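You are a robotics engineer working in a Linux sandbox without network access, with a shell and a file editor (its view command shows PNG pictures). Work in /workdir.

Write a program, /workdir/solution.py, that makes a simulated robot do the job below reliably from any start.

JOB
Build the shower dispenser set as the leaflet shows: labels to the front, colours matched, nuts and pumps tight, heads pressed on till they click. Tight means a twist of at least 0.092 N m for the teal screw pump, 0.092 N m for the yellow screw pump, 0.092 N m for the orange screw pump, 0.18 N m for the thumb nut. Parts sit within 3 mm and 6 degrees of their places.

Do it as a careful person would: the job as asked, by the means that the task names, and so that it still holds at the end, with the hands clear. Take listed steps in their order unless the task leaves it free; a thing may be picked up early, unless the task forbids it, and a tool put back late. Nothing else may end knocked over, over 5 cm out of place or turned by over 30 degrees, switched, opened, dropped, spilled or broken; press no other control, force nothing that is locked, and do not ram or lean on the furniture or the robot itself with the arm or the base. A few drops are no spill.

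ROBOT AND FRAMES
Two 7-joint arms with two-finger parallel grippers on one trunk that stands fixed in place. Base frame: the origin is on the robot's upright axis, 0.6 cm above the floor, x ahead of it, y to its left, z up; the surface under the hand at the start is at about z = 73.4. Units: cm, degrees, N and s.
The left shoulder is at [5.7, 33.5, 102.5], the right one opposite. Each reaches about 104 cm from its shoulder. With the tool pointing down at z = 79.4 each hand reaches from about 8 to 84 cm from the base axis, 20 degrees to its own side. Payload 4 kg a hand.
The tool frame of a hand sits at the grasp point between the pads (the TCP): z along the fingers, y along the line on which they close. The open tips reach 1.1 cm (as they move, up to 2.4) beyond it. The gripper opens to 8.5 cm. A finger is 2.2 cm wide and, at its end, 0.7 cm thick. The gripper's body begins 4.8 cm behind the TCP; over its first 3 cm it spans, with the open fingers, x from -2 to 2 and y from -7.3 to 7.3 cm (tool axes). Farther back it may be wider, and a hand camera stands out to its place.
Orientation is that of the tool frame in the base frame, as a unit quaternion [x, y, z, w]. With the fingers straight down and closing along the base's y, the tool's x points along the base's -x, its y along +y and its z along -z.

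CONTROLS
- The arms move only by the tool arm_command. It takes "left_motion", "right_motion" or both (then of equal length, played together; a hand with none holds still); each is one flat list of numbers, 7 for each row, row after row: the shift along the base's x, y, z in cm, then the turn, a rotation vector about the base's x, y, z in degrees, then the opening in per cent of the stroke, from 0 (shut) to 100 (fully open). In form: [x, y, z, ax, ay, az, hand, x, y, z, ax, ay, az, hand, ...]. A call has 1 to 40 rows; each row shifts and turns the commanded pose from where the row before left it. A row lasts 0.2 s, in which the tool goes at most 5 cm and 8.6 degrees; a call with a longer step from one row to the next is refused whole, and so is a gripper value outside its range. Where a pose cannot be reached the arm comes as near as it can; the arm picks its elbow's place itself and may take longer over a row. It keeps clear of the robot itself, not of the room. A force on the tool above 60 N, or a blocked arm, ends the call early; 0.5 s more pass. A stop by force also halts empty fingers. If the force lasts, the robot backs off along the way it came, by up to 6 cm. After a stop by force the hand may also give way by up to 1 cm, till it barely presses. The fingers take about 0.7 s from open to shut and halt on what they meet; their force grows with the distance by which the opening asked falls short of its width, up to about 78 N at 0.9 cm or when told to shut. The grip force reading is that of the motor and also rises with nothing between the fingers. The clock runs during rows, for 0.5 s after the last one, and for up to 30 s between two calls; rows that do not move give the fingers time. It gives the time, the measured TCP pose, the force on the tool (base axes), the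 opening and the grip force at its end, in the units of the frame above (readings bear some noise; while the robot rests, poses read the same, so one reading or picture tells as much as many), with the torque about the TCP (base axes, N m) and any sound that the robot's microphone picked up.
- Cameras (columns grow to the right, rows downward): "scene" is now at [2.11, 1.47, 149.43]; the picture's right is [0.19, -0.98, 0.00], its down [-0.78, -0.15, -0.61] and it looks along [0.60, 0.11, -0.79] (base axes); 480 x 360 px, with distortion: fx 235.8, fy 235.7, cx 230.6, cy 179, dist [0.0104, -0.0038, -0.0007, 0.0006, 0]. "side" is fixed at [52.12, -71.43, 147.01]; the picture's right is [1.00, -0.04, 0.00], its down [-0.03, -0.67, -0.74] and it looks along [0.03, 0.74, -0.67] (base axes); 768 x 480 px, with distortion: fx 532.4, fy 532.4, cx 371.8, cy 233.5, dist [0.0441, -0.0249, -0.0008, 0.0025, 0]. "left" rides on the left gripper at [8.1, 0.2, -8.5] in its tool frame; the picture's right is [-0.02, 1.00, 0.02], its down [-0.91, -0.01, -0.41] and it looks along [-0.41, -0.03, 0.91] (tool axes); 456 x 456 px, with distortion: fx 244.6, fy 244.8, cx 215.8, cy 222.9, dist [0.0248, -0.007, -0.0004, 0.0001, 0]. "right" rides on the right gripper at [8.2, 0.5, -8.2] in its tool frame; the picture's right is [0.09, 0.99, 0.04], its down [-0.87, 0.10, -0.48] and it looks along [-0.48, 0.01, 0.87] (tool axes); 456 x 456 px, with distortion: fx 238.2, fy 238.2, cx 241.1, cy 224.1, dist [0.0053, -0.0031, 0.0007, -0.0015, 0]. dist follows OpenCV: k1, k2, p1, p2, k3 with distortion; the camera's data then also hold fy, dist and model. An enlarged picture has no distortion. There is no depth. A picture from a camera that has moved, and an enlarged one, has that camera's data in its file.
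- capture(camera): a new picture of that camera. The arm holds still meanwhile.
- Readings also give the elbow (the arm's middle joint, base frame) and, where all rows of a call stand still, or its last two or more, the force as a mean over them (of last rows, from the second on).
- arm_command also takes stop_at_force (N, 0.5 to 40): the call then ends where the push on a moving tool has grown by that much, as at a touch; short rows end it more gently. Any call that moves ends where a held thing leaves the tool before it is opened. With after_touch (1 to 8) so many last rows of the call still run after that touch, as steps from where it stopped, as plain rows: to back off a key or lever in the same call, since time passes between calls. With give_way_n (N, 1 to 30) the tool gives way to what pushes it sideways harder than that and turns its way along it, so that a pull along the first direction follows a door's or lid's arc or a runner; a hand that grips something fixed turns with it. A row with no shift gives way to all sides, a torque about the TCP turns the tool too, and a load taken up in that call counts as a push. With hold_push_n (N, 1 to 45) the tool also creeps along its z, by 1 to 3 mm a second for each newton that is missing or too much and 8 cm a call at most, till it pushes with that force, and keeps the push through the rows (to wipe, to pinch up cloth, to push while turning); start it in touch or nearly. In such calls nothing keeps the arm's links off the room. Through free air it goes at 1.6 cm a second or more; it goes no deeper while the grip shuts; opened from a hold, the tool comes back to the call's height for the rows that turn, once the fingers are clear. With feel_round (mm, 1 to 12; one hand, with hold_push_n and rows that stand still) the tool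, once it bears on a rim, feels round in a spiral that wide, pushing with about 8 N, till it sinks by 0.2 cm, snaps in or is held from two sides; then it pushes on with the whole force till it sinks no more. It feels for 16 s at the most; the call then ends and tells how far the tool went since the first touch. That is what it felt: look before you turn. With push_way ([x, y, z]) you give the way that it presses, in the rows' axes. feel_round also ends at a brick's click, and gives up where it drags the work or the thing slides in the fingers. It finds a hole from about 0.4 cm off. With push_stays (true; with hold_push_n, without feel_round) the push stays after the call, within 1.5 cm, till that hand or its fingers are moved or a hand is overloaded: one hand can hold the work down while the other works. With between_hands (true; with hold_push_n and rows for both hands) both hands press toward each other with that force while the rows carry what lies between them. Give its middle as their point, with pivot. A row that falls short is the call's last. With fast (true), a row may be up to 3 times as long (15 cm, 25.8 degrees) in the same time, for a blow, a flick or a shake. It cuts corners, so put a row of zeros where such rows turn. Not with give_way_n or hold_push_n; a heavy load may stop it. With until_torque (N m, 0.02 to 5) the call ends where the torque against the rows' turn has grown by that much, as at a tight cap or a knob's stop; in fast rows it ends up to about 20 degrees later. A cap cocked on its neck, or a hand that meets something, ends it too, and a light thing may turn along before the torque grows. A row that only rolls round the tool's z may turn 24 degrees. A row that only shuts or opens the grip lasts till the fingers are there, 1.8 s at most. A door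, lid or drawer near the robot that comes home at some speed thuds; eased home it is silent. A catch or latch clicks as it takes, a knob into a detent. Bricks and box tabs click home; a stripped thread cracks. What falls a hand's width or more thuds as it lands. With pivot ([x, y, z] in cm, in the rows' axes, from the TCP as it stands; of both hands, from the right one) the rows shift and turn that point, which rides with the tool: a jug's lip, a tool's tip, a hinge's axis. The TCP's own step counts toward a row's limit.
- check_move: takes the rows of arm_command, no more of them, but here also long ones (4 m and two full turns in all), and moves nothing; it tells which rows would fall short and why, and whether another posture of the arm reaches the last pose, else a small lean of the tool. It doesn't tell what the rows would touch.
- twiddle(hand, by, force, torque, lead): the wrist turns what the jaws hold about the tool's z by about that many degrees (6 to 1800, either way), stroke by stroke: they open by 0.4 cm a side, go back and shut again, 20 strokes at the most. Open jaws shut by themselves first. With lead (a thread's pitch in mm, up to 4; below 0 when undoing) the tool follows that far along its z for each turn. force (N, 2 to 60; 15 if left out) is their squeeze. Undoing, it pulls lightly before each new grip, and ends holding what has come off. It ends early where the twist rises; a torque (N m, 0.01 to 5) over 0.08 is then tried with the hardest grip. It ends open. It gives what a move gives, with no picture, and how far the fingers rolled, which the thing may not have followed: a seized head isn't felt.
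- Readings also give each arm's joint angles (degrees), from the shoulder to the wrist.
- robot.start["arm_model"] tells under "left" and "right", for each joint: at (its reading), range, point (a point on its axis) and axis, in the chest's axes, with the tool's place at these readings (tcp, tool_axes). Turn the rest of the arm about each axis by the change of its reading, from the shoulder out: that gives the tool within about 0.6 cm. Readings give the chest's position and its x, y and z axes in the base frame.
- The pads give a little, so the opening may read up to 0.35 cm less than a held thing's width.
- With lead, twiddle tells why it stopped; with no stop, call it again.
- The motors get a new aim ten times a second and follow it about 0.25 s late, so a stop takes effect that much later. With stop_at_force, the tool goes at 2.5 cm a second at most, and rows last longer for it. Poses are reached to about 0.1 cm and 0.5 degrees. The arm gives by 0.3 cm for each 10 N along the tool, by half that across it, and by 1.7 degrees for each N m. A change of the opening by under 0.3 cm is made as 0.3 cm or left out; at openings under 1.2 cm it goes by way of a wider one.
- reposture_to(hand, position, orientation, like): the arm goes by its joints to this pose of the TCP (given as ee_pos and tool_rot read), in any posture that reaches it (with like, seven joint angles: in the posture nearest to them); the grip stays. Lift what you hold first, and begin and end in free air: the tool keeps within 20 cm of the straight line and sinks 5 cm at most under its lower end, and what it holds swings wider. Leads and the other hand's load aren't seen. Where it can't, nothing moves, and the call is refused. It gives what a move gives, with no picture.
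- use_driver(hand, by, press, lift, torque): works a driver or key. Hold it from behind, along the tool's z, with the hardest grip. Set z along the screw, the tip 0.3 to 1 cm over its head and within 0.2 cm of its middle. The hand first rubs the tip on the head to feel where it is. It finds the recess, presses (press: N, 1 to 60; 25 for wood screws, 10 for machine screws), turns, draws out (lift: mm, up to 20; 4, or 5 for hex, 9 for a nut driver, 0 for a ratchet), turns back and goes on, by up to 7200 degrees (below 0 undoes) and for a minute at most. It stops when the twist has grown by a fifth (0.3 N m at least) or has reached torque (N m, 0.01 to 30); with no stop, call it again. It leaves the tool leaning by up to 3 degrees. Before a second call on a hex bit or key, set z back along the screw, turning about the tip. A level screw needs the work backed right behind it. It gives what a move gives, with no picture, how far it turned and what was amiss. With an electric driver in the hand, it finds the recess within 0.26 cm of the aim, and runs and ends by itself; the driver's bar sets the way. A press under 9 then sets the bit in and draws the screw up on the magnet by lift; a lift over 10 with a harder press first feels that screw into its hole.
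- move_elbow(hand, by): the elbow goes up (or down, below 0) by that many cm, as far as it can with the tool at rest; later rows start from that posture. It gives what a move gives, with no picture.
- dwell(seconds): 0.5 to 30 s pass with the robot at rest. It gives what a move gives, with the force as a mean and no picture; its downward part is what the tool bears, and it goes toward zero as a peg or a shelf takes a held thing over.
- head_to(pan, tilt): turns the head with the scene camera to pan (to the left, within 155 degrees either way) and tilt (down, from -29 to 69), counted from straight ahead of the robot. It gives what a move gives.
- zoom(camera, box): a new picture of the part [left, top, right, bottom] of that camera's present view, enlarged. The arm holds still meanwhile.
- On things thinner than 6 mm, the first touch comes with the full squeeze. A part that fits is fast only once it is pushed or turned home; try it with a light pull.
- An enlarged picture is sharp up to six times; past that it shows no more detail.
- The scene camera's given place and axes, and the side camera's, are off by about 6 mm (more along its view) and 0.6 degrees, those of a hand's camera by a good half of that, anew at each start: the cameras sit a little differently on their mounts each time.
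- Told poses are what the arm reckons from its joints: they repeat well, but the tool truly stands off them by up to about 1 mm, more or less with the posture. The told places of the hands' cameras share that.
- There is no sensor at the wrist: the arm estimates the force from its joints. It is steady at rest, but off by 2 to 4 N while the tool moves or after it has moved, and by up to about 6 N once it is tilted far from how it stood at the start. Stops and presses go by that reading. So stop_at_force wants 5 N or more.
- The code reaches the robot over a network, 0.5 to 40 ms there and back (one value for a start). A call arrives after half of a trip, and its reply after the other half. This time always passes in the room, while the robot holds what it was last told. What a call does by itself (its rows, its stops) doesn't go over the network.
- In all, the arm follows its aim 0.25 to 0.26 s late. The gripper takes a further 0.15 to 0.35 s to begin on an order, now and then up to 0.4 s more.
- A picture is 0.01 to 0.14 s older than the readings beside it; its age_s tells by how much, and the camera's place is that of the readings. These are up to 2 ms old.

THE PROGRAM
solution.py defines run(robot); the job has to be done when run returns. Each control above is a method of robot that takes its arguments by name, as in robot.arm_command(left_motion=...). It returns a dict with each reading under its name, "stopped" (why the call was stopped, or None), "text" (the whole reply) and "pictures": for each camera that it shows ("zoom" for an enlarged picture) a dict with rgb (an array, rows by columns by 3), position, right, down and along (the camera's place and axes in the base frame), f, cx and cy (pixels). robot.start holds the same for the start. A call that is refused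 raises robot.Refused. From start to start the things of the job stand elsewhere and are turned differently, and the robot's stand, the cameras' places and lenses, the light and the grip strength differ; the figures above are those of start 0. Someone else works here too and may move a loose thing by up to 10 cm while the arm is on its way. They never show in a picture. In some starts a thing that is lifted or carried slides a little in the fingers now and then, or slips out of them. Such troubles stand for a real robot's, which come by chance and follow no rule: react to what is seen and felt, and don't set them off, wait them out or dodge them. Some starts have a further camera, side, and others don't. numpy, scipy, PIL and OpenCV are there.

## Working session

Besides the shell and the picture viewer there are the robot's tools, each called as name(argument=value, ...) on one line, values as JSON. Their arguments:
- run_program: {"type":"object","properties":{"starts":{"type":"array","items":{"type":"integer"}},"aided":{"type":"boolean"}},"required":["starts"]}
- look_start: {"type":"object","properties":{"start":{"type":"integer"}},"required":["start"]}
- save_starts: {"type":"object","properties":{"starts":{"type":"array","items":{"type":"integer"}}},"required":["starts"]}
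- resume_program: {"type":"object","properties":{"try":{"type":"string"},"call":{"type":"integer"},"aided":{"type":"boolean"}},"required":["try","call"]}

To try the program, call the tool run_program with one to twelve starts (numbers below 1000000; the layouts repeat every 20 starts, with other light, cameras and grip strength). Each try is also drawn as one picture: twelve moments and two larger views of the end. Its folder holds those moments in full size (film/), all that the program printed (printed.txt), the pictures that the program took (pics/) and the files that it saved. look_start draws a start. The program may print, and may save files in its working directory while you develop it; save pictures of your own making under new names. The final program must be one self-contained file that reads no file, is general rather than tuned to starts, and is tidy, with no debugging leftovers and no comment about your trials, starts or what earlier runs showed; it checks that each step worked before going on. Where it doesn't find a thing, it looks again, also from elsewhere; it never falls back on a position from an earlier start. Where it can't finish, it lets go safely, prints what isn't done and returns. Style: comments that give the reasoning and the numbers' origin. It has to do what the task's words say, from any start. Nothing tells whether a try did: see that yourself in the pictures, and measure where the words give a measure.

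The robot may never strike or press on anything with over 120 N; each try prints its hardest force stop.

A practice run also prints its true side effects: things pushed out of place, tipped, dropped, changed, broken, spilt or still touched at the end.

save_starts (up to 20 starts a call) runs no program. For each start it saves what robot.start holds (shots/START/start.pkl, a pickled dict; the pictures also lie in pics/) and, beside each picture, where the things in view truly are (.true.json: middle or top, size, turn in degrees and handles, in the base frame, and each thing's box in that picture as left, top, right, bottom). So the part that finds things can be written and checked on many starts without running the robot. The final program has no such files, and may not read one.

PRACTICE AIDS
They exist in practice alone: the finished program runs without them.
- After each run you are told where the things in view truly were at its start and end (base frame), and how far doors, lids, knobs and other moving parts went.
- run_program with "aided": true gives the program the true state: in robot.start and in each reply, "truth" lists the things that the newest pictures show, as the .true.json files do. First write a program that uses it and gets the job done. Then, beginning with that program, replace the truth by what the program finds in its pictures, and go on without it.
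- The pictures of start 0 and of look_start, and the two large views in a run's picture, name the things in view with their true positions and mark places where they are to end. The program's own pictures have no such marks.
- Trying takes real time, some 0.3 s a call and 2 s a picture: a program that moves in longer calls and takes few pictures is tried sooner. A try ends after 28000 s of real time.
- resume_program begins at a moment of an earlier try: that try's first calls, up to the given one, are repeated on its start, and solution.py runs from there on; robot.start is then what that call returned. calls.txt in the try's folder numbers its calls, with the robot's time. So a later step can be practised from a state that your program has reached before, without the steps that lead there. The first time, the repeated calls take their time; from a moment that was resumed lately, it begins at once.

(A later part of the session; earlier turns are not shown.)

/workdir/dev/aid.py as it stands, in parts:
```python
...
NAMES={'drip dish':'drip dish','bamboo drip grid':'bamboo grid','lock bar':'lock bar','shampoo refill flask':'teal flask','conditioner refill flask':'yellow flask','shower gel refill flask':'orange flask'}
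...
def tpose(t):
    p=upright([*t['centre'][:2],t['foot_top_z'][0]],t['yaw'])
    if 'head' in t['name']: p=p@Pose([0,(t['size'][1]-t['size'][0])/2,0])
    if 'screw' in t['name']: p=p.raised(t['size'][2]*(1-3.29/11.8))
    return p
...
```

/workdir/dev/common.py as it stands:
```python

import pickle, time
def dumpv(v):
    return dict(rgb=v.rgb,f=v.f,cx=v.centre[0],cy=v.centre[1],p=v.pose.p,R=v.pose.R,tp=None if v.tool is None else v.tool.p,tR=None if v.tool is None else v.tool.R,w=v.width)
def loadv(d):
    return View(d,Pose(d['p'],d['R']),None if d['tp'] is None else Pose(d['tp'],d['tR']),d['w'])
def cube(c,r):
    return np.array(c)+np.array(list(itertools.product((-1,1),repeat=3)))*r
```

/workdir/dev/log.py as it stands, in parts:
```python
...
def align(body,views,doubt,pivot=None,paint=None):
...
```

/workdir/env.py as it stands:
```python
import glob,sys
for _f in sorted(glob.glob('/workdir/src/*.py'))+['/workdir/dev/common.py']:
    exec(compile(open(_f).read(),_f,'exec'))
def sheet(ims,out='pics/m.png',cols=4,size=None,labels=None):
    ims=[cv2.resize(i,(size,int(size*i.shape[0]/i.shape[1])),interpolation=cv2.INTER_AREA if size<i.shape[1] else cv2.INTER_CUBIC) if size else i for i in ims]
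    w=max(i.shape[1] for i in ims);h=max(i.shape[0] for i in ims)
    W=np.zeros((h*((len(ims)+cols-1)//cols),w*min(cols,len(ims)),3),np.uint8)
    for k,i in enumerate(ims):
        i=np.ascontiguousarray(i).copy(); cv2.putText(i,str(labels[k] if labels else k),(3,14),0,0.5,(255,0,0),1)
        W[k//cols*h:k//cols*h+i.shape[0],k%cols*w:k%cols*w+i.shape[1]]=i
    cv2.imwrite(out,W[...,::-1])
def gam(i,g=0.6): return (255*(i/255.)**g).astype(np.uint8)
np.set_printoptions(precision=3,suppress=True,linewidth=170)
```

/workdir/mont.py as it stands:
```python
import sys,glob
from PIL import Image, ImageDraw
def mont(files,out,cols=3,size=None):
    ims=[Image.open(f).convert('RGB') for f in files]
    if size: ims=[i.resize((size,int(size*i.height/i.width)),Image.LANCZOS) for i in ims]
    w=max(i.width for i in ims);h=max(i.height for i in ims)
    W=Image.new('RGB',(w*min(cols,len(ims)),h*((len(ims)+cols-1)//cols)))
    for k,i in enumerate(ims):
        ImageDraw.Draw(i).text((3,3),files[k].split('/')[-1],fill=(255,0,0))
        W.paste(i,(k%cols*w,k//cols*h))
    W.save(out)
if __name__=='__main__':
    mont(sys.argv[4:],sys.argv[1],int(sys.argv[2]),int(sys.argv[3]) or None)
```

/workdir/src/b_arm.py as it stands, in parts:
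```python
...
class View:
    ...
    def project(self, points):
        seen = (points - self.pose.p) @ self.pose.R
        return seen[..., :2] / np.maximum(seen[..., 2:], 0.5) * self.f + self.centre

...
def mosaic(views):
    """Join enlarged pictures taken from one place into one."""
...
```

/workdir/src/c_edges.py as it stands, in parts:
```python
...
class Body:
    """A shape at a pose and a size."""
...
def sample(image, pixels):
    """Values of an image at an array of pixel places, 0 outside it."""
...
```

```bash
cd /workdir; grep -v "fit[0-9]\|saved\|force$" runs/016_start14/log.txt | cut -c1-170 | head -64; echo; grep -A22 "^plan first" runs/016_start0/log.txt | grep -v "fit[0-9]" | cut -c1-170
```

```text
plan drip dish left cost 1.1 w 0.3 lean 0
drip dish False [-0.03 -0.04  0.33 -0.04  0.04  0.09] [-1.3  0.7  2.8]
check drip dish [-0.13 -0.02  0.01 -0.02  0.4  -0.03]
plan bamboo grid left cost 1.1 w 3.7 lean 0
bamboo grid True [ 0.01 -0.03  0.46  0.04  0.03  0.08] [-0.7 -1.3  0.3]
check bamboo grid [-0.02  0.04 -0.09  0.08 -0.1  -0.05]
plan teal flask left cost 0.0 w 4.7 lean 0
teal flask True [ 0.   -0.    0.09  0.18 -0.07  0.33] [ 0.4 -0.1  3.1]
check teal flask [-0.03 -0.03  0.06  0.13  0.09 -0.38]
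plan yellow flask left cost 0.0 w 4.7 lean 0
yellow flask True [-0.04 -0.04  0.1  -0.08 -0.17  0.1 ] [-2.  -0.4  1.4]
check yellow flask [-0.02 -0.02  0.08 -0.12  0.16  0.04]
plan orange flask left cost 0.0 w 4.7 lean 0
orange flask True [ 0.02 -0.04  0.07 -0.33  0.17 -0.36] [-0.5  1.3  4. ]
check orange flask [-0.   -0.09  0.07 -0.18  0.11 -1.42]
plan lock bar left cost 0.6 w 4.1 lean 0
lock bar True [ 0.01  0.02  0.16 -0.04  0.25  0.07] [-0.9 -0.2 -0.9]
check lock bar [-0.04 -0.01 -0.03 -0.14 -0.27  0.04]
plan first thumb nut left cost 0.6 w 2.5 lean 0
first thumb nut False [-0.05  0.04  0.69  0.03 -0.08  0.09] [-0.7  0.6  0.6]
screw left 260 (-71.06634753825428, array([ 0., -0.,  0.]))
   stroke 260 turned 260 M 0.13 idle 0.09 [-4.5  1.  -0.1] [ 0.14  0.09 -0.09] 2.47 19.9
   stroke 260 turned 521 M 0.10 idle 0.09 [-2.5  1.5  0.9] [-0.05  0.08 -0.22] 2.52 17.4
   stroke 260 turned 781 M 0.09 idle 0.01 [3.2 0.  0.6] [ 0.05  0.1  -0.33] 2.55 17.6
   stroke 260 turned 1041 M 0.09 idle 0.08 [-1.3  2.   0.2] [ 0.04  0.1  -0.39] 2.52 17.1
   stroke 260 turned 1301 M 0.07 idle 0.00 [-2.2  1.3  0.3] [-0.02  0.13 -0.43] 2.44 17.1
   stroke 260 turned 1561 M 0.02 idle 0.03 [-0.2  4.3 -0.2] [ 0.18  0.1  -0.48] 2.52 17.0
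   stroke 260 turned 1821 M 0.01 idle -0.02 [-1.1  4.1 -0.3] [-0.04  0.13 -0.58] 2.55 17.1
   stroke 260 turned 2082 M 0.06 idle 0.11 [0.1 0.8 0.4] [ 0.16  0.11 -0.63] 2.55 20.4
   #231 t=362 arm_command {'until_torque': 0.3} l [51.54, 16.09, 87.73] F [1.6, 1.0, -0.2] M [-0.21, -0.05, -0.03] w 2.47 16.7 stopped in row 6 (left hand): the torque gr
   stroke 108 turned 2190 M -0.03 idle 0.05 [ 1.6  1.  -0.2] [-0.01  0.08 -0.65] 2.47 16.7
   twists [-0.1   0.39  0.35  0.49]
check first thumb nut [ 0.01  0.01  0.05 -0.54  0.55  0.35]
plan second thumb nut left cost 0.6 w 2.5 lean 0
second thumb nut False [-0.04  0.02  0.7  -0.02  0.02 -0.22] [-0.2  0.1  1.5]
screw left 260 (-94.17283569292546, array([ 0., -0.,  0.]))
   stroke 260 turned 260 M 0.11 idle 0.03 [1.3 1.7 2.3] [ 0.02  0.03 -0.07] 2.47 17.4
   stroke 260 turned 521 M 0.13 idle 0.05 [2.1 1.3 0.8] [ 0.05  0.07 -0.18] 2.55 17.4
   stroke 260 turned 781 M 0.11 idle 0.02 [-0.5  0.2  1.8] [ 0.08  0.06 -0.19] 2.55 20.4
   stroke 260 turned 1040 M 0.12 idle 0.03 [3.3 0.1 0.1] [ 0.1   0.05 -0.33] 2.52 21.3
   stroke 260 turned 1300 M 0.18 idle -0.04 [ 2.4  0.1 -0.8] [ 0.07  0.04 -0.37] 2.44 17.5
   stroke 260 turned 1560 M 0.10 idle 0.04 [-0.9 -0.1  0.3] [ 0.09  0.04 -0.49] 2.52 16.9
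   stroke 260 turned 1821 M -0.03 idle 0.08 [-1.6  0.3  1.2] [ 0.08  0.02 -0.58] 2.55 17.4
   stroke 260 turned 2080 M 0.02 idle 0.06 [-0.9 -0.7  2.4] [ 0.04  0.04 -0.61] 2.55 17.3
   #307 t=508 arm_command {'until_torque': 0.3} l [47.87, -7.04, 87.73] F [-1.2, 1.0, 0.0] M [-0.06, -0.09, 0.02] w 2.44 19.2 stopped in row 5 (left hand): the torque gre
   stroke 75 turned 2155 M 0.02 idle 0.01 [-1.2  1.   0. ] [ 0.01  0.   -0.65] 2.44 19.2
   twists [0.61]
check second thumb nut [-0.   -0.04  0.04  0.3   0.76 -0.37]
plan teal pump right cost 2.6 w 3.0 lean 0
teal pump False [ 0.07  0.1   1.39 -0.38 -0.03  0.02] [ 0.5 -0.7  0.4]
screw right 260 (-5.338523268567385, array([ 0., -0.,  0.]))
   stroke 261 turned 261 M -0.02 idle 0.01 [ 0.9 -2.7  0.5] [ 0.   -0.11 -0.19] 3.04 17.2
   stroke 261 turned 521 M -0.07 idle -0.10 [ 1.8 -2.1  2.6] [ 0.   -0.1  -0.39] 2.99 16.8
   stroke 261 turned 782 M -0.06 idle -0.11 [ 2.9 -0.3 -0.6] [ 0.    0.02 -0.67] 2.99 17.2
   #357 t=601 arm_command {'until_torque': 0.3} r [50.69, 11.1, 87.88] F [1.8, 0.0, -0.8] M [-0.03, 0.24, -0.08] w 2.99 16.4 stopped in row 7 (right hand): the torque gre
   stroke 132 turned 913 M -0.08 idle 0.04 [ 1.8  0.  -0.8] [ 0.01  0.04 -0.75] 2.99 16.4
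   twists [0.15 0.26 0.06 0.17 0.15 0.8 ]
check teal pump [ 0.03  0.    0.07 -0.11  0.28  0.16]
plan yellow pump right cost 2.6 w 3.0 lean 0
yellow pump False [-0.    0.07  0.84  0.03 -0.16 -0.22] [-0.1 -0.4  2.8]
screw right 260 (-9.342469883028906, array([ 0., -0.,  0.]))
   stroke 260 turned 260 M 0.06 idle 0.04 [ 1.2  0.5 -0.4] [-0.05  0.01 -0.21] 3.04 16.7
   stroke 260 turned 520 M 0.00 idle 0.04 [-0.1 -1.6  1. ] [ 0.01  0.08 -0.38] 2.99 16.6
   stroke 260 turned 780 M 0.01 idle 0.05 [ 1.1 -1.6  2.1] [-0.06  0.1  -0.64] 2.99 16.5

plan first thumb nut left cost 0.6 w 2.3 lean 0
first thumb nut True [-0.03 -0.04  0.36  0.15  0.06 -0.12] [-1.4 -1.1  2. ]
screw left 260 (-75.89103007012734, array([ 0., -0.,  0.]))
   stroke 260 turned 260 M 0.07 idle 0.00 [-1.4 -1.   2.9] [-0.   -0.02 -0.05] 2.32 22.6
   stroke 261 turned 521 M 0.05 idle 0.01 [-0.3 -1.4  0.5] [-0.    0.07 -0.17] 2.24 18.7
   stroke 260 turned 781 M 0.13 idle 0.15 [-1.1 -0.5  1.4] [ 0.01  0.07 -0.26] 2.24 16.1
   #212 t=309 arm_command {'until_torque': 0.3} l [53.37, 10.22, 86.43] F [-1.2, -0.5, -0.5] M [0.31, -0.14, 0.2] w 2.24 15.8 stopped in row 7 (left hand): the torque gre
   stroke 130 turned 911 M 0.20 idle -0.10 [-1.2 -0.5 -0.5] [-0.02 -0.08 -0.31] 2.24 15.8
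   twists [0.17 0.1  0.16 0.06 0.1  0.09 0.14 0.17 0.12 0.1  0.1  0.06 0.07 0.07 0.03]
   stroke 260 turned 1171 M 0.11 idle 0.07 [-3.2  0.   0.7] [-0.    0.03 -0.37] 2.32 22.2
   stroke 260 turned 1432 M 0.08 idle -0.08 [-2.6  0.2  1.7] [-0.12 -0.02 -0.46] 2.32 21.9
   stroke 260 turned 1692 M 0.04 idle 0.09 [-3.8 -0.1  1.8] [-0.02  0.09 -0.44] 2.24 19.3
   stroke 260 turned 1952 M 0.09 idle 0.08 [-1.8 -0.3  0.1] [ 0.01  0.07 -0.61] 2.24 16.1
   stroke 260 turned 2212 M 0.11 idle 0.07 [-1.4 -0.3  2.9] [ 0.07  0.08 -0.46] 2.24 16.9
   twists [0.48 0.27 0.43 0.25 0.26 0.42]
check first thumb nut [ 0.05  0.07  0.08  0.21 -0.04  3.67]
```

```bash
cd /workdir && grep "^plan\|^check\|^head\|^eased\|twists\|^relay\|heard" runs/016_start3/log.txt | cut -c1-150 | tail -32; grep -A14 "^screw" runs/016_start17/log.txt | cut -c1-150;  grep "^plan\|^relay\|twists\|^check first" runs/016_start{17,0}/log.txt -h| cut -c1-150; tail -5 runs/016_start0/log.txt | cut -c1-330; cat runs/016_*/log.txt | grep see_load | awk '{print $3}' | paste -sd' ' | sed 's/q=0//g'
```

```text
plan orange flask left cost 1.7 w 4.4 lean 7
check orange flask [-0.02 -0.01  0.07 -0.05  0.14  1.55]
plan lock bar left cost 0.7 w 3.9 lean 0
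check lock bar [-0.02  0.07 -0.05  0.08 -0.14  0.16]
plan first thumb nut right cost 0.6 w 2.4 lean 0
   twists [0.23 0.3  0.2  0.27 0.33 0.36]
check first thumb nut [ 0.01  0.02 -0.    0.17  1.    0.13]
plan second thumb nut right cost 0.6 w 2.4 lean 0
   twists [ 0.08  0.09  0.07  0.08  0.09  0.11  0.16  0.24  0.19  0.08  0.09 -0.03 -0.04  0.04  0.01]
   twists [-0.11 -0.08 -0.1  -0.07 -0.08 -0.05 -0.04  0.01  0.09  0.1   0.14  0.06  0.1   0.11  0.14]
   twists [0.69]
check second thumb nut [ 0.04  0.   -0.   -0.59  0.57  0.2 ]
plan teal pump right cost 2.6 w 2.9 lean 0
   twists [-0.12 -0.21 -0.2  -0.1  -0.01  0.12  0.09 -0.06 -0.01 -0.02 -0.04  0.04  0.   -0.03  0.  ]
   twists [ 0.01  0.02  0.02 -0.08 -0.06 -0.02  0.07  0.12 -0.    0.05  0.09  0.11  0.11  0.11  0.14]
   twists [0.1  0.48]
check teal pump [ 0.05  0.03  0.04 -0.08  0.05 -0.35]
plan yellow pump right cost 2.6 w 2.9 lean 0
   twists [ 0.02  0.04  0.03  0.09  0.11  0.13  0.01  0.05  0.03  0.03 -0.08 -0.13 -0.04  0.04  0.02]
   twists [0.05 0.03 0.35 0.48]
check yellow pump [ 0.04  0.03  0.02 -0.06  0.24  0.13]
plan orange pump right cost 2.6 w 2.9 lean 0
   twists [-0.04 -0.07 -0.08 -0.17 -0.23 -0.23 -0.19 -0.21 -0.19 -0.14 -0.08 -0.03 -0.01  0.    0.07]
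   twists [-0.01  0.05  0.09  0.3   0.38  0.29  0.4 ]
check orange pump [ 0.05  0.    0.01 -0.05 -0.    6.18]
plan teal head right cost 0.7 w 2.1 lean 0
head touches [ 0.05  0.04  0.72 -0.08 -0.2  -0.05]
   #617 t=973 arm_command {} r [58.35, 2.08, 89.99] F [-0.4, 0.1, 27.4] M [-0.03, 0.13, 0.08] w 2.11 65.9 heard: snap
head True [ 0.05  0.01 -0.02  0.66 -1.28 -0.05] [-0.4  0.1 27.4]
eased [ 0.01 -0.01  0.02 -0.08 -0.19  0.09] [-0.7  0.3  3.4]
check teal head [ 0.05 -0.02  0.03 -0.96  0.12  1.09]
plan yellow head right cost 0.7 w 2.1 lean 0
screw left 120 (-145.7540751208843, array([  9.57, -14.05,   0.  ]))
   stroke 120 turned 120 M -0.09 idle -0.18 [-2.7  0.2 -2.9] [ 0.4   0.89 -0.17] 2.44 17.8
   stroke 120 turned 240 M -0.15 idle -0.06 [-2.3  0.8  0.5] [ 0.46  0.93 -0.14] 2.56 17.5
   stroke 120 turned 360 M 0.04 idle -0.12 [-0.3 -0.3 -1.2] [ 0.46  0.93 -0.12] 2.56 17.7
   stroke 120 turned 480 M 0.02 idle 0.06 [-2.6 -0.3 -1.3] [ 0.41  0.93 -0.08] 2.44 17.6
   stroke 120 turned 600 M 0.28 idle -0.21 [-3.   1.4 -0.2] [ 0.43  0.95 -0.14] 2.56 17.0
   twists [ 0.07  0.1   0.06  0.09  0.07  0.09  0.   -0.08 -0.13  0.07  0.1   0.13  0.11  0.06  0.06]
   stroke 120 turned 720 M 0.06 idle -0.15 [-1.3  0.  -1.5] [ 0.5  1.  -0.2] 2.56 17.0
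   stroke 120 turned 840 M 0.18 idle -0.17 [-2.   1.9 -2.6] [ 0.43  0.85 -0.2 ] 2.52 16.6
   twists [ 0.09  0.21  0.17  0.14 -0.01  0.11 -0.   -0.02 -0.   -0.05  0.08  0.2   0.21  0.25  0.22]
   stroke 120 turned 960 M 0.20 idle -0.03 [-2.4  2.7 -1.3] [ 0.29  0.97 -0.29] 2.44 18.0
   twists [ 0.12  0.04  0.13  0.09  0.15  0.13 -0.01  0.03  0.19  0.09  0.16  0.16  0.13  0.17  0.16]
   stroke 120 turned 1080 M 0.05 idle 0.05 [-4.   3.1 -0.7] [ 0.51  0.9  -0.32] 2.48 16.5
   stroke 120 turned 1199 M 0.06 idle -0.24 [-0.4  2.8 -4.6] [ 0.5   0.94 -0.48] 2.56 17.9
   #307 t=443 arm_command {'until_torque': 0.3} l [72.76, 0.61, 88.92] F [-0.9, -0.9, -2.3] M [0.0, 0.03, 0.27] w 2.52 17.7 stopped in row 10 (left ha
plan drip dish right cost 1.3 w 0.3 lean 0
plan bamboo grid left cost 1.1 w 3.7 lean 0
plan teal flask left cost 1.4 w 4.7 lean 0
plan yellow flask left cost 0.0 w 4.7 lean 0
plan orange flask left cost 0.0 w 4.7 lean 0
plan lock bar left cost 0.6 w 4.1 lean 0
plan first thumb nut left cost 3.1 w 2.5 lean 14
   twists [ 0.07  0.1   0.06  0.09  0.07  0.09  0.   -0.08 -0.13  0.07  0.1   0.13  0.11  0.06  0.06]
   twists [ 0.09  0.21  0.17  0.14 -0.01  0.11 -0.   -0.02 -0.   -0.05  0.08  0.2   0.21  0.25  0.22]
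   twists [ 0.12  0.04  0.13  0.09  0.15  0.13 -0.01  0.03  0.19  0.09  0.16  0.16  0.13  0.17  0.16]
   twists [0.27 0.23 0.18 0.31 0.29 0.18 0.05 0.07 0.06 0.19 0.22 0.27 0.28 0.28 0.09]
   twists [ 0.04 -0.04  0.08  0.13  0.13 -0.02  0.02  0.02  0.08  0.08  0.05  0.04 -0.08  0.13 -0.05]
   twists [0.14 0.16 0.22 0.39 0.29 0.3  0.22 0.31]
check first thumb nut [-0.11 -0.09  0.36 -0.66  1.29  0.23]
plan second thumb nut left cost 0.6 w 2.5 lean 0
plan drip dish left cost 1.1 w 0.3 lean 0
plan bamboo grid right cost 2.8 w 3.3 lean 7
plan teal flask left cost 0.0 w 4.3 lean 0
plan yellow flask left cost 0.0 w 4.3 lean 0
plan orange flask left cost 0.4 w 4.3 lean 0
plan lock bar left cost 1.7 w 3.7 lean 0
plan first thumb nut left cost 0.6 w 2.3 lean 0
   twists [0.17 0.1  0.16 0.06 0.1  0.09 0.14 0.17 0.12 0.1  0.1  0.06 0.07 0.07 0.03]
   twists [0.48 0.27 0.43 0.25 0.26 0.42]
check first thumb nut [ 0.05  0.07  0.08  0.21 -0.04  3.67]
plan second thumb nut left cost 2.4 w 2.3 lean 7
   fit054 look q=0.55 d [-0.09 -0.02  0.    0.    0.    0.  ] at [62.71 -5.62 73.4 ] yaw -135.0 size 0.971 0.2s
   fit055 look q=0.55 d [ 0.02 -0.08  0.    0.    0.    0.  ] at [62.73 -5.7  73.4 ] yaw -135.0 size 0.971 0.2s
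   #284 t=411 arm_command {} l [62.56, -5.78, 93.44] F [-1.3, 1.3, 1.7] M [-0.21, -0.26, 0.2] w 0.0 45.4 stopped in row 5 (left hand): the held thing left the tool; the commanded pose is now the measured one
SETBACK second thumb nut the left arm was stopped: stopped in row 5 (left hand): the held thing left the tool; the commanded pose is now the measured one
473.1461236476898
.68 .78 .68 .69 .73 .73 .74 .74 .75 .69 .88 .88 .85 .90 .89 .89 .69 .69 .67 .68 .70 .72 .70 .71 .90 .90 .84 .84 .88 .88 .65 .65 .66 .66 .68 .68 .55 .43 .60 .47 .57 .48 .89 .89 .66 .67 .74 .78 .63 .62 .67 .67 .87 .87 .80 .81 .88 .88 .67 .67 .84 .85 .76 .69 .68 .68 .86 .86 .93 .94 .94 .96 .71 .75 .62 .63 .65 .65 .44 .62
```

View /workdir/runs/016_start0/film.png

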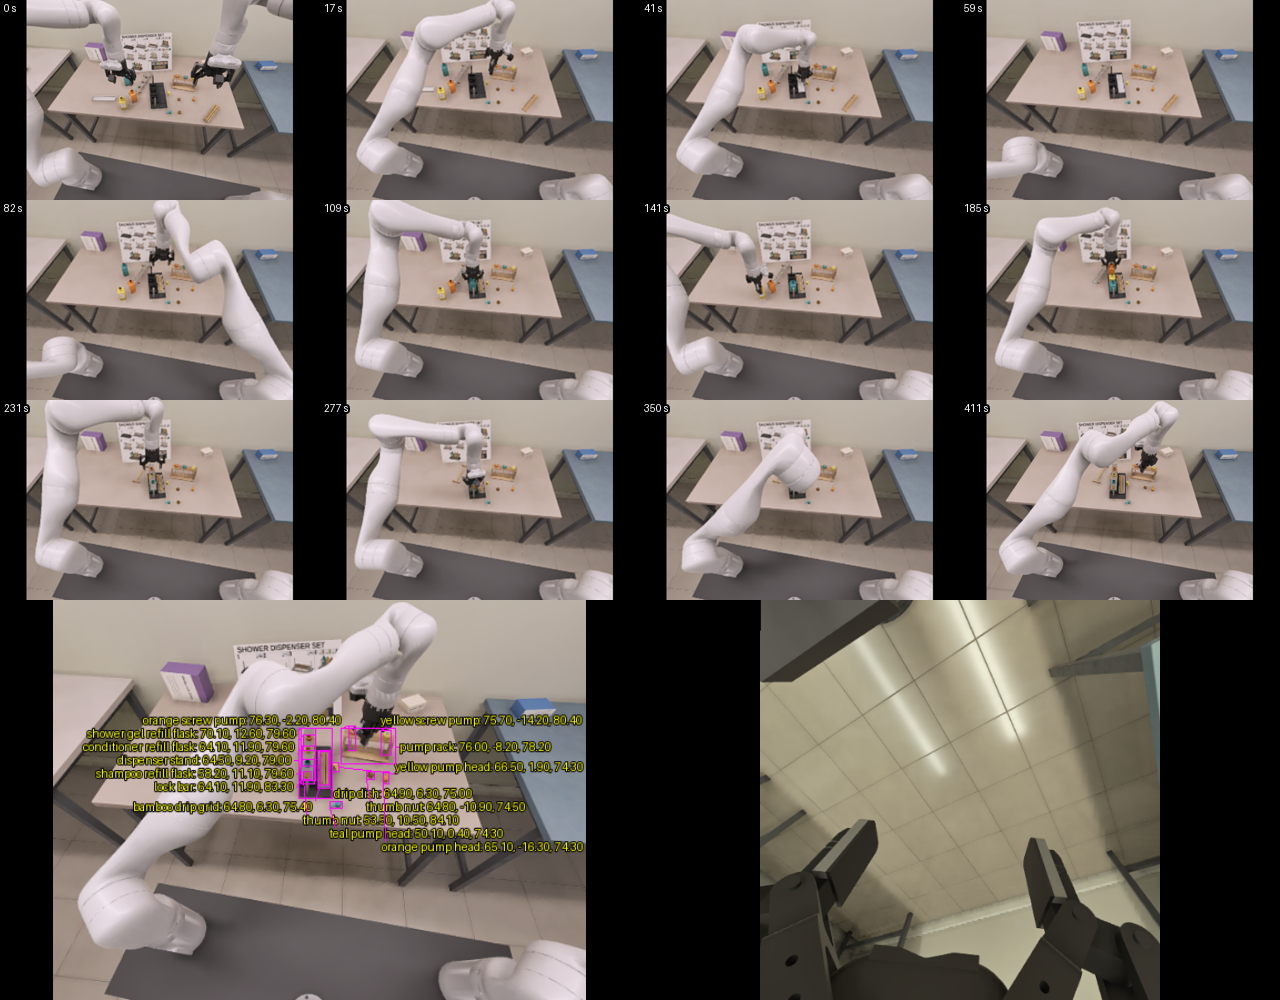

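```bash
cd /workdir && grep see_load runs/016_start3/log.txt | tail -4;  grep see_load runs/016_start0/log.txt | head -2; grep see_load runs/016_start14/log.txt | tail -12; grep "fit.*check" runs/016_start14/log.txt | awk '{print $1,$3}' | paste -sd' '; N=$(grep see_load runs/016_start3/log.txt | tail -1 | awk '{print $1}'); M=$(grep see_load runs/016_start14/log.txt | tail -1 | awk '{print $1}');K=$(grep see_load runs/016_start14/log.txt | tail -7 | head -1| awk '{print $1}'); python mont.py pics/m.png 4 480 runs/016_start3/$N.jpg runs/016_start14/$M.jpg runs/016_start14/$K.jpg runs/016_start0/fit008.jpg
```

```text
   fit077 see_load q=0.65 d [-0.01  0.02  0.05 -0.02  0.06 -0.  ] at [-0.01 -0.    2.68] yaw 150.0 size 1.006 0.1s
   fit078 see_load q=0.65 d [-0.02  0.02  0.07 -0.03  0.06  0.  ] at [-0.02 -0.    2.69] yaw 150.0 size 1.006 0.2s
   fit084 see_load q=0.44 d [-0.27 -0.02 -0.05  0.08 -0.27 -0.46] at [-0.27  0.02  2.62] yaw 109.5 size 1.006 0.1s
   fit085 see_load q=0.62 d [ 0.06 -0.05 -0.34  0.03  1.88 -1.27] at [0.06 0.   2.33] yaw 108.7 size 1.006 0.1s
   fit007 see_load q=0.68 d [-0.04  0.24  0.1  -1.08 -1.03 -0.13] at [-0.09 -1.68  2.99] yaw -0.4 size 0.971 0.1s
   fit008 see_load q=0.78 d [ 0.    0.08  0.51 -0.54  0.14  0.26] at [-0.05 -1.83  3.39] yaw 0.0 size 0.971 0.2s
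   fit063 see_load q=0.65 d [ 0.02 -0.02  0.02 -0.07  0.08 -0.  ] at [ 0.03 -0.01  2.75] yaw 89.8 size 1.062 0.1s
   fit064 see_load q=0.65 d [ 0.02 -0.02  0.03 -0.07  0.08 -0.  ] at [ 0.03 -0.01  2.75] yaw 89.8 size 1.062 0.2s
   fit070 see_load q=0.66 d [ 0.03  0.    0.03  0.1   0.06 -0.  ] at [-0.   -0.    2.66] yaw -165.2 size 1.062 0.1s
   fit071 see_load q=0.66 d [ 0.02  0.    0.03  0.1   0.06 -0.  ] at [-0.01 -0.    2.67] yaw -165.2 size 1.062 0.2s
   fit077 see_load q=0.68 d [ 0.   -0.04  0.02  0.03  0.14  0.  ] at [-0.02  0.    2.72] yaw -135.1 size 1.062 0.1s
   fit078 see_load q=0.68 d [-0.   -0.04  0.03  0.03  0.14  0.  ] at [-0.03  0.    2.72] yaw -135.1 size 1.062 0.1s
   fit084 see_load q=0.55 d [0.03 0.04 0.04 0.13 0.54 0.28] at [0.06 0.   2.72] yaw 90.3 size 1.062 0.1s
   fit085 see_load q=0.43 d [0.03 0.04 0.18 0.76 8.28 0.52] at [0.06 0.01 2.86] yaw 90.6 size 1.062 0.2s
   fit091 see_load q=0.60 d [-0.06 -0.02  0.01 -0.15  0.76 -0.2 ] at [-0.02  0.01  2.7 ] yaw -70.4 size 1.062 0.1s
   fit092 see_load q=0.47 d [-0.32 -0.04  0.35  0.18  6.21 -2.25] at [-0.28 -0.01  3.04] yaw -72.6 size 1.062 0.2s
   fit098 see_load q=0.57 d [ 0.06 -0.01  0.04  0.15  0.58 -0.04] at [0.05 0.01 2.75] yaw 109.7 size 1.062 0.1s
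   fit099 see_load q=0.48 d [ 0.09 -0.02  0.1   0.56  7.9  -1.57] at [ 0.08 -0.    2.81] yaw 108.1 size 1.062 0.2s
fit010 q=0.79 fit011 q=0.63 fit017 q=0.86 fit018 q=0.62 fit024 q=0.72 fit025 q=0.66 fit031 q=0.67 fit032 q=0.65 fit038 q=0.56 fit039 q=0.69 fit045 q=0.82 fit046 q=0.64 fit052 q=0.69 fit053 q=0.65 fit059 q=0.76 fit060 q=0.50 fit066 q=0.59 fit067 q=0.66 fit073 q=0.73 fit074 q=0.62 fit080 q=0.60 fit081 q=0.64 fit087 q=0.58 fit088 q=0.70 fit094 q=0.56 fit095 q=0.59 fit101 q=0.53 fit102 q=0.64
```

View /workdir/pics/m.png

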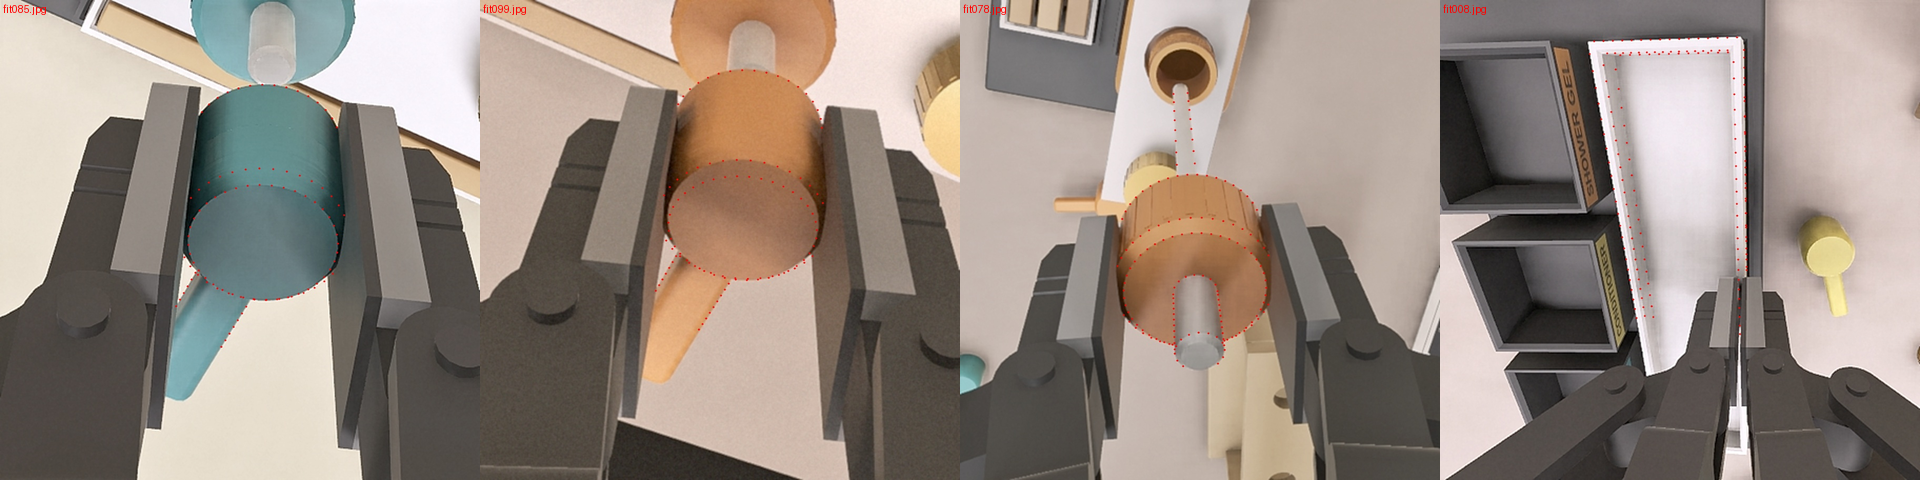

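```bash
cd /workdir && cat > t7.py <<'E'
from env import *
exec(open('dev/aid.py').read())
import collections
S=collections.defaultdict(list)
for f in sorted(glob.glob('runs/00[68]*/cap.pkl')):
    d=pickle.load(open(f,'rb')); V=mosaic([loadv(x) for x in d['over']])
    T={(t['name'],tuple(t['centre'])):t for t in d['truth']}.values()
    print(f,V.rgb.shape,round(V.f),[(t['name'],t['centre'],t['size'],t['yaw']) for t in T if t['name'] not in NAMES and t['name'] not in('thumb nut','dispenser stand','pump rack')])
    hsv=cv2.cvtColor(V.rgb.astype(np.float32)/255,cv2.COLOR_RGB2HSV)
    st=[t for t in T if 'stand' in t['name']][0]; size=st['size'][0]/25.14
    for t in T:
        n=NAMES.get(t['name'],t['name']); k=n.split()[-1]
        if k+'_shape' not in globals(): continue
        b,q=align(Body(globals()[k+'_shape'](),tpose(t),size),[V],[2,2,0,0,0,2,0])
        c=np.median(sample(V.rgb.astype(np.float32),V.project(b(b.shape.core))),0)
        S[n].append([*cv2.cvtColor(c[None,None]/255,cv2.COLOR_RGB2HSV)[0,0],q])
for n,v in S.items(): print('%-16s'%n,np.min(v,0),np.median(v,0),np.max(v,0))
E
python t7.py | cut -c1-330
```

```text
runs/006_start0/cap.pkl (656, 1193, 3) 705 [('lock bar rest', [73.9, 24.0, 74.1], [19.1, 6.0, 1.4], 170.0)]
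runs/006_start15/cap.pkl (652, 1175, 3) 643 [('lock bar rest', [42.9, 55.3, 73.8], [20.4, 6.4, 1.4], -82.0)]
runs/008_start0/cap.pkl (673, 1319, 3) 829 [('lock bar rest', [73.9, 24.0, 74.1], [19.1, 6.0, 1.4], 170.0)]
runs/008_start1/cap.pkl (672, 1320, 3) 807 [('lock bar rest', [40.2, 40.7, 73.9], [18.6, 5.8, 1.3], -92.0)]
runs/008_start2/cap.pkl (672, 1313, 3) 817 [('lock bar rest', [34.5, 21.4, 75.1], [17.9, 5.6, 1.5], 98.0)]
runs/008_start3/cap.pkl (672, 1318, 3) 882 []
runs/008_start4/cap.pkl (668, 1304, 3) 830 [('lock bar rest', [46.4, 44.1, 75.0], [20.4, 6.4, 1.3], -90.0)]
runs/008_start5/cap.pkl (672, 1319, 3) 765 []
runs/008_start6/cap.pkl (672, 1314, 3) 808 [('lock bar rest', [46.5, 45.7, 74.4], [18.5, 5.8, 1.4], -95.0)]
runs/008_start7/cap.pkl (671, 1314, 3) 873 [('lock bar rest', [39.3, 28.2, 74.5], [19.9, 6.2, 1.4], -92.0)]
runs/008_start8/cap.pkl (673, 1318, 3) 802 [('lock bar rest', [38.1, 37.6, 75.7], [18.1, 5.7, 1.4], -88.0)]
runs/008_start9/cap.pkl (669, 1308, 3) 664 []
dispenser stand  [3.221 0.038 0.243 0.4  ] [60.083  0.075  0.294  0.587] [359.097   0.157   0.319   0.67 ]
teal flask       [155.465   0.316   0.459   0.528] [175.616   0.406   0.529   0.579] [186.402   0.483   0.605   0.687]
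yellow flask     [38.779  0.471  0.679  0.501] [47.68   0.546  0.75   0.583] [56.638  0.653  0.93   0.737]
orange flask     [22.707  0.557  0.648  0.456] [27.254  0.677  0.767  0.549] [36.36   0.713  0.897  0.676]
lock bar         [5.627 0.018 0.629 0.421] [53.839  0.097  0.715  0.531] [317.874   0.144   0.801   0.634]
drip dish        [13.491  0.018  0.782  0.562] [174.334   0.073   0.885   0.71 ] [359.407   0.133   0.975   0.828]
bamboo grid      [23.87   0.349  0.717  0.741] [38.885  0.425  0.815  0.797] [47.032  0.513  0.916  0.84 ]
thumb nut        [31.516  0.511  0.537  0.605] [37.653  0.608  0.601  0.663] [43.225  0.691  0.687  0.74 ]
teal pump        [160.347   0.345   0.581   0.593] [178.227   0.442   0.622   0.722] [187.321   0.497   0.727   0.779]
yellow pump      [42.159  0.442  0.771  0.586] [49.204  0.512  0.855  0.628] [59.228  0.587  0.952  0.705]
orange pump      [19.973  0.551  0.745  0.603] [30.297  0.599  0.862  0.627] [37.625  0.682  0.937  0.713]
teal head        [163.21    0.359   0.607   0.56 ] [180.677   0.44    0.678   0.668] [186.542   0.489   0.769   0.744]
yellow head      [41.933  0.469  0.803  0.522] [50.617  0.5    0.912  0.62 ] [60.582  0.587  0.997  0.685]
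orange head      [24.393  0.552  0.768  0.561] [31.992  0.613  0.885  0.622] [38.86   0.674  0.992  0.747]
pump rack        [22.779  0.339  0.729  0.471] [36.279  0.38   0.767  0.54 ] [47.353  0.45   0.848  0.677]
```

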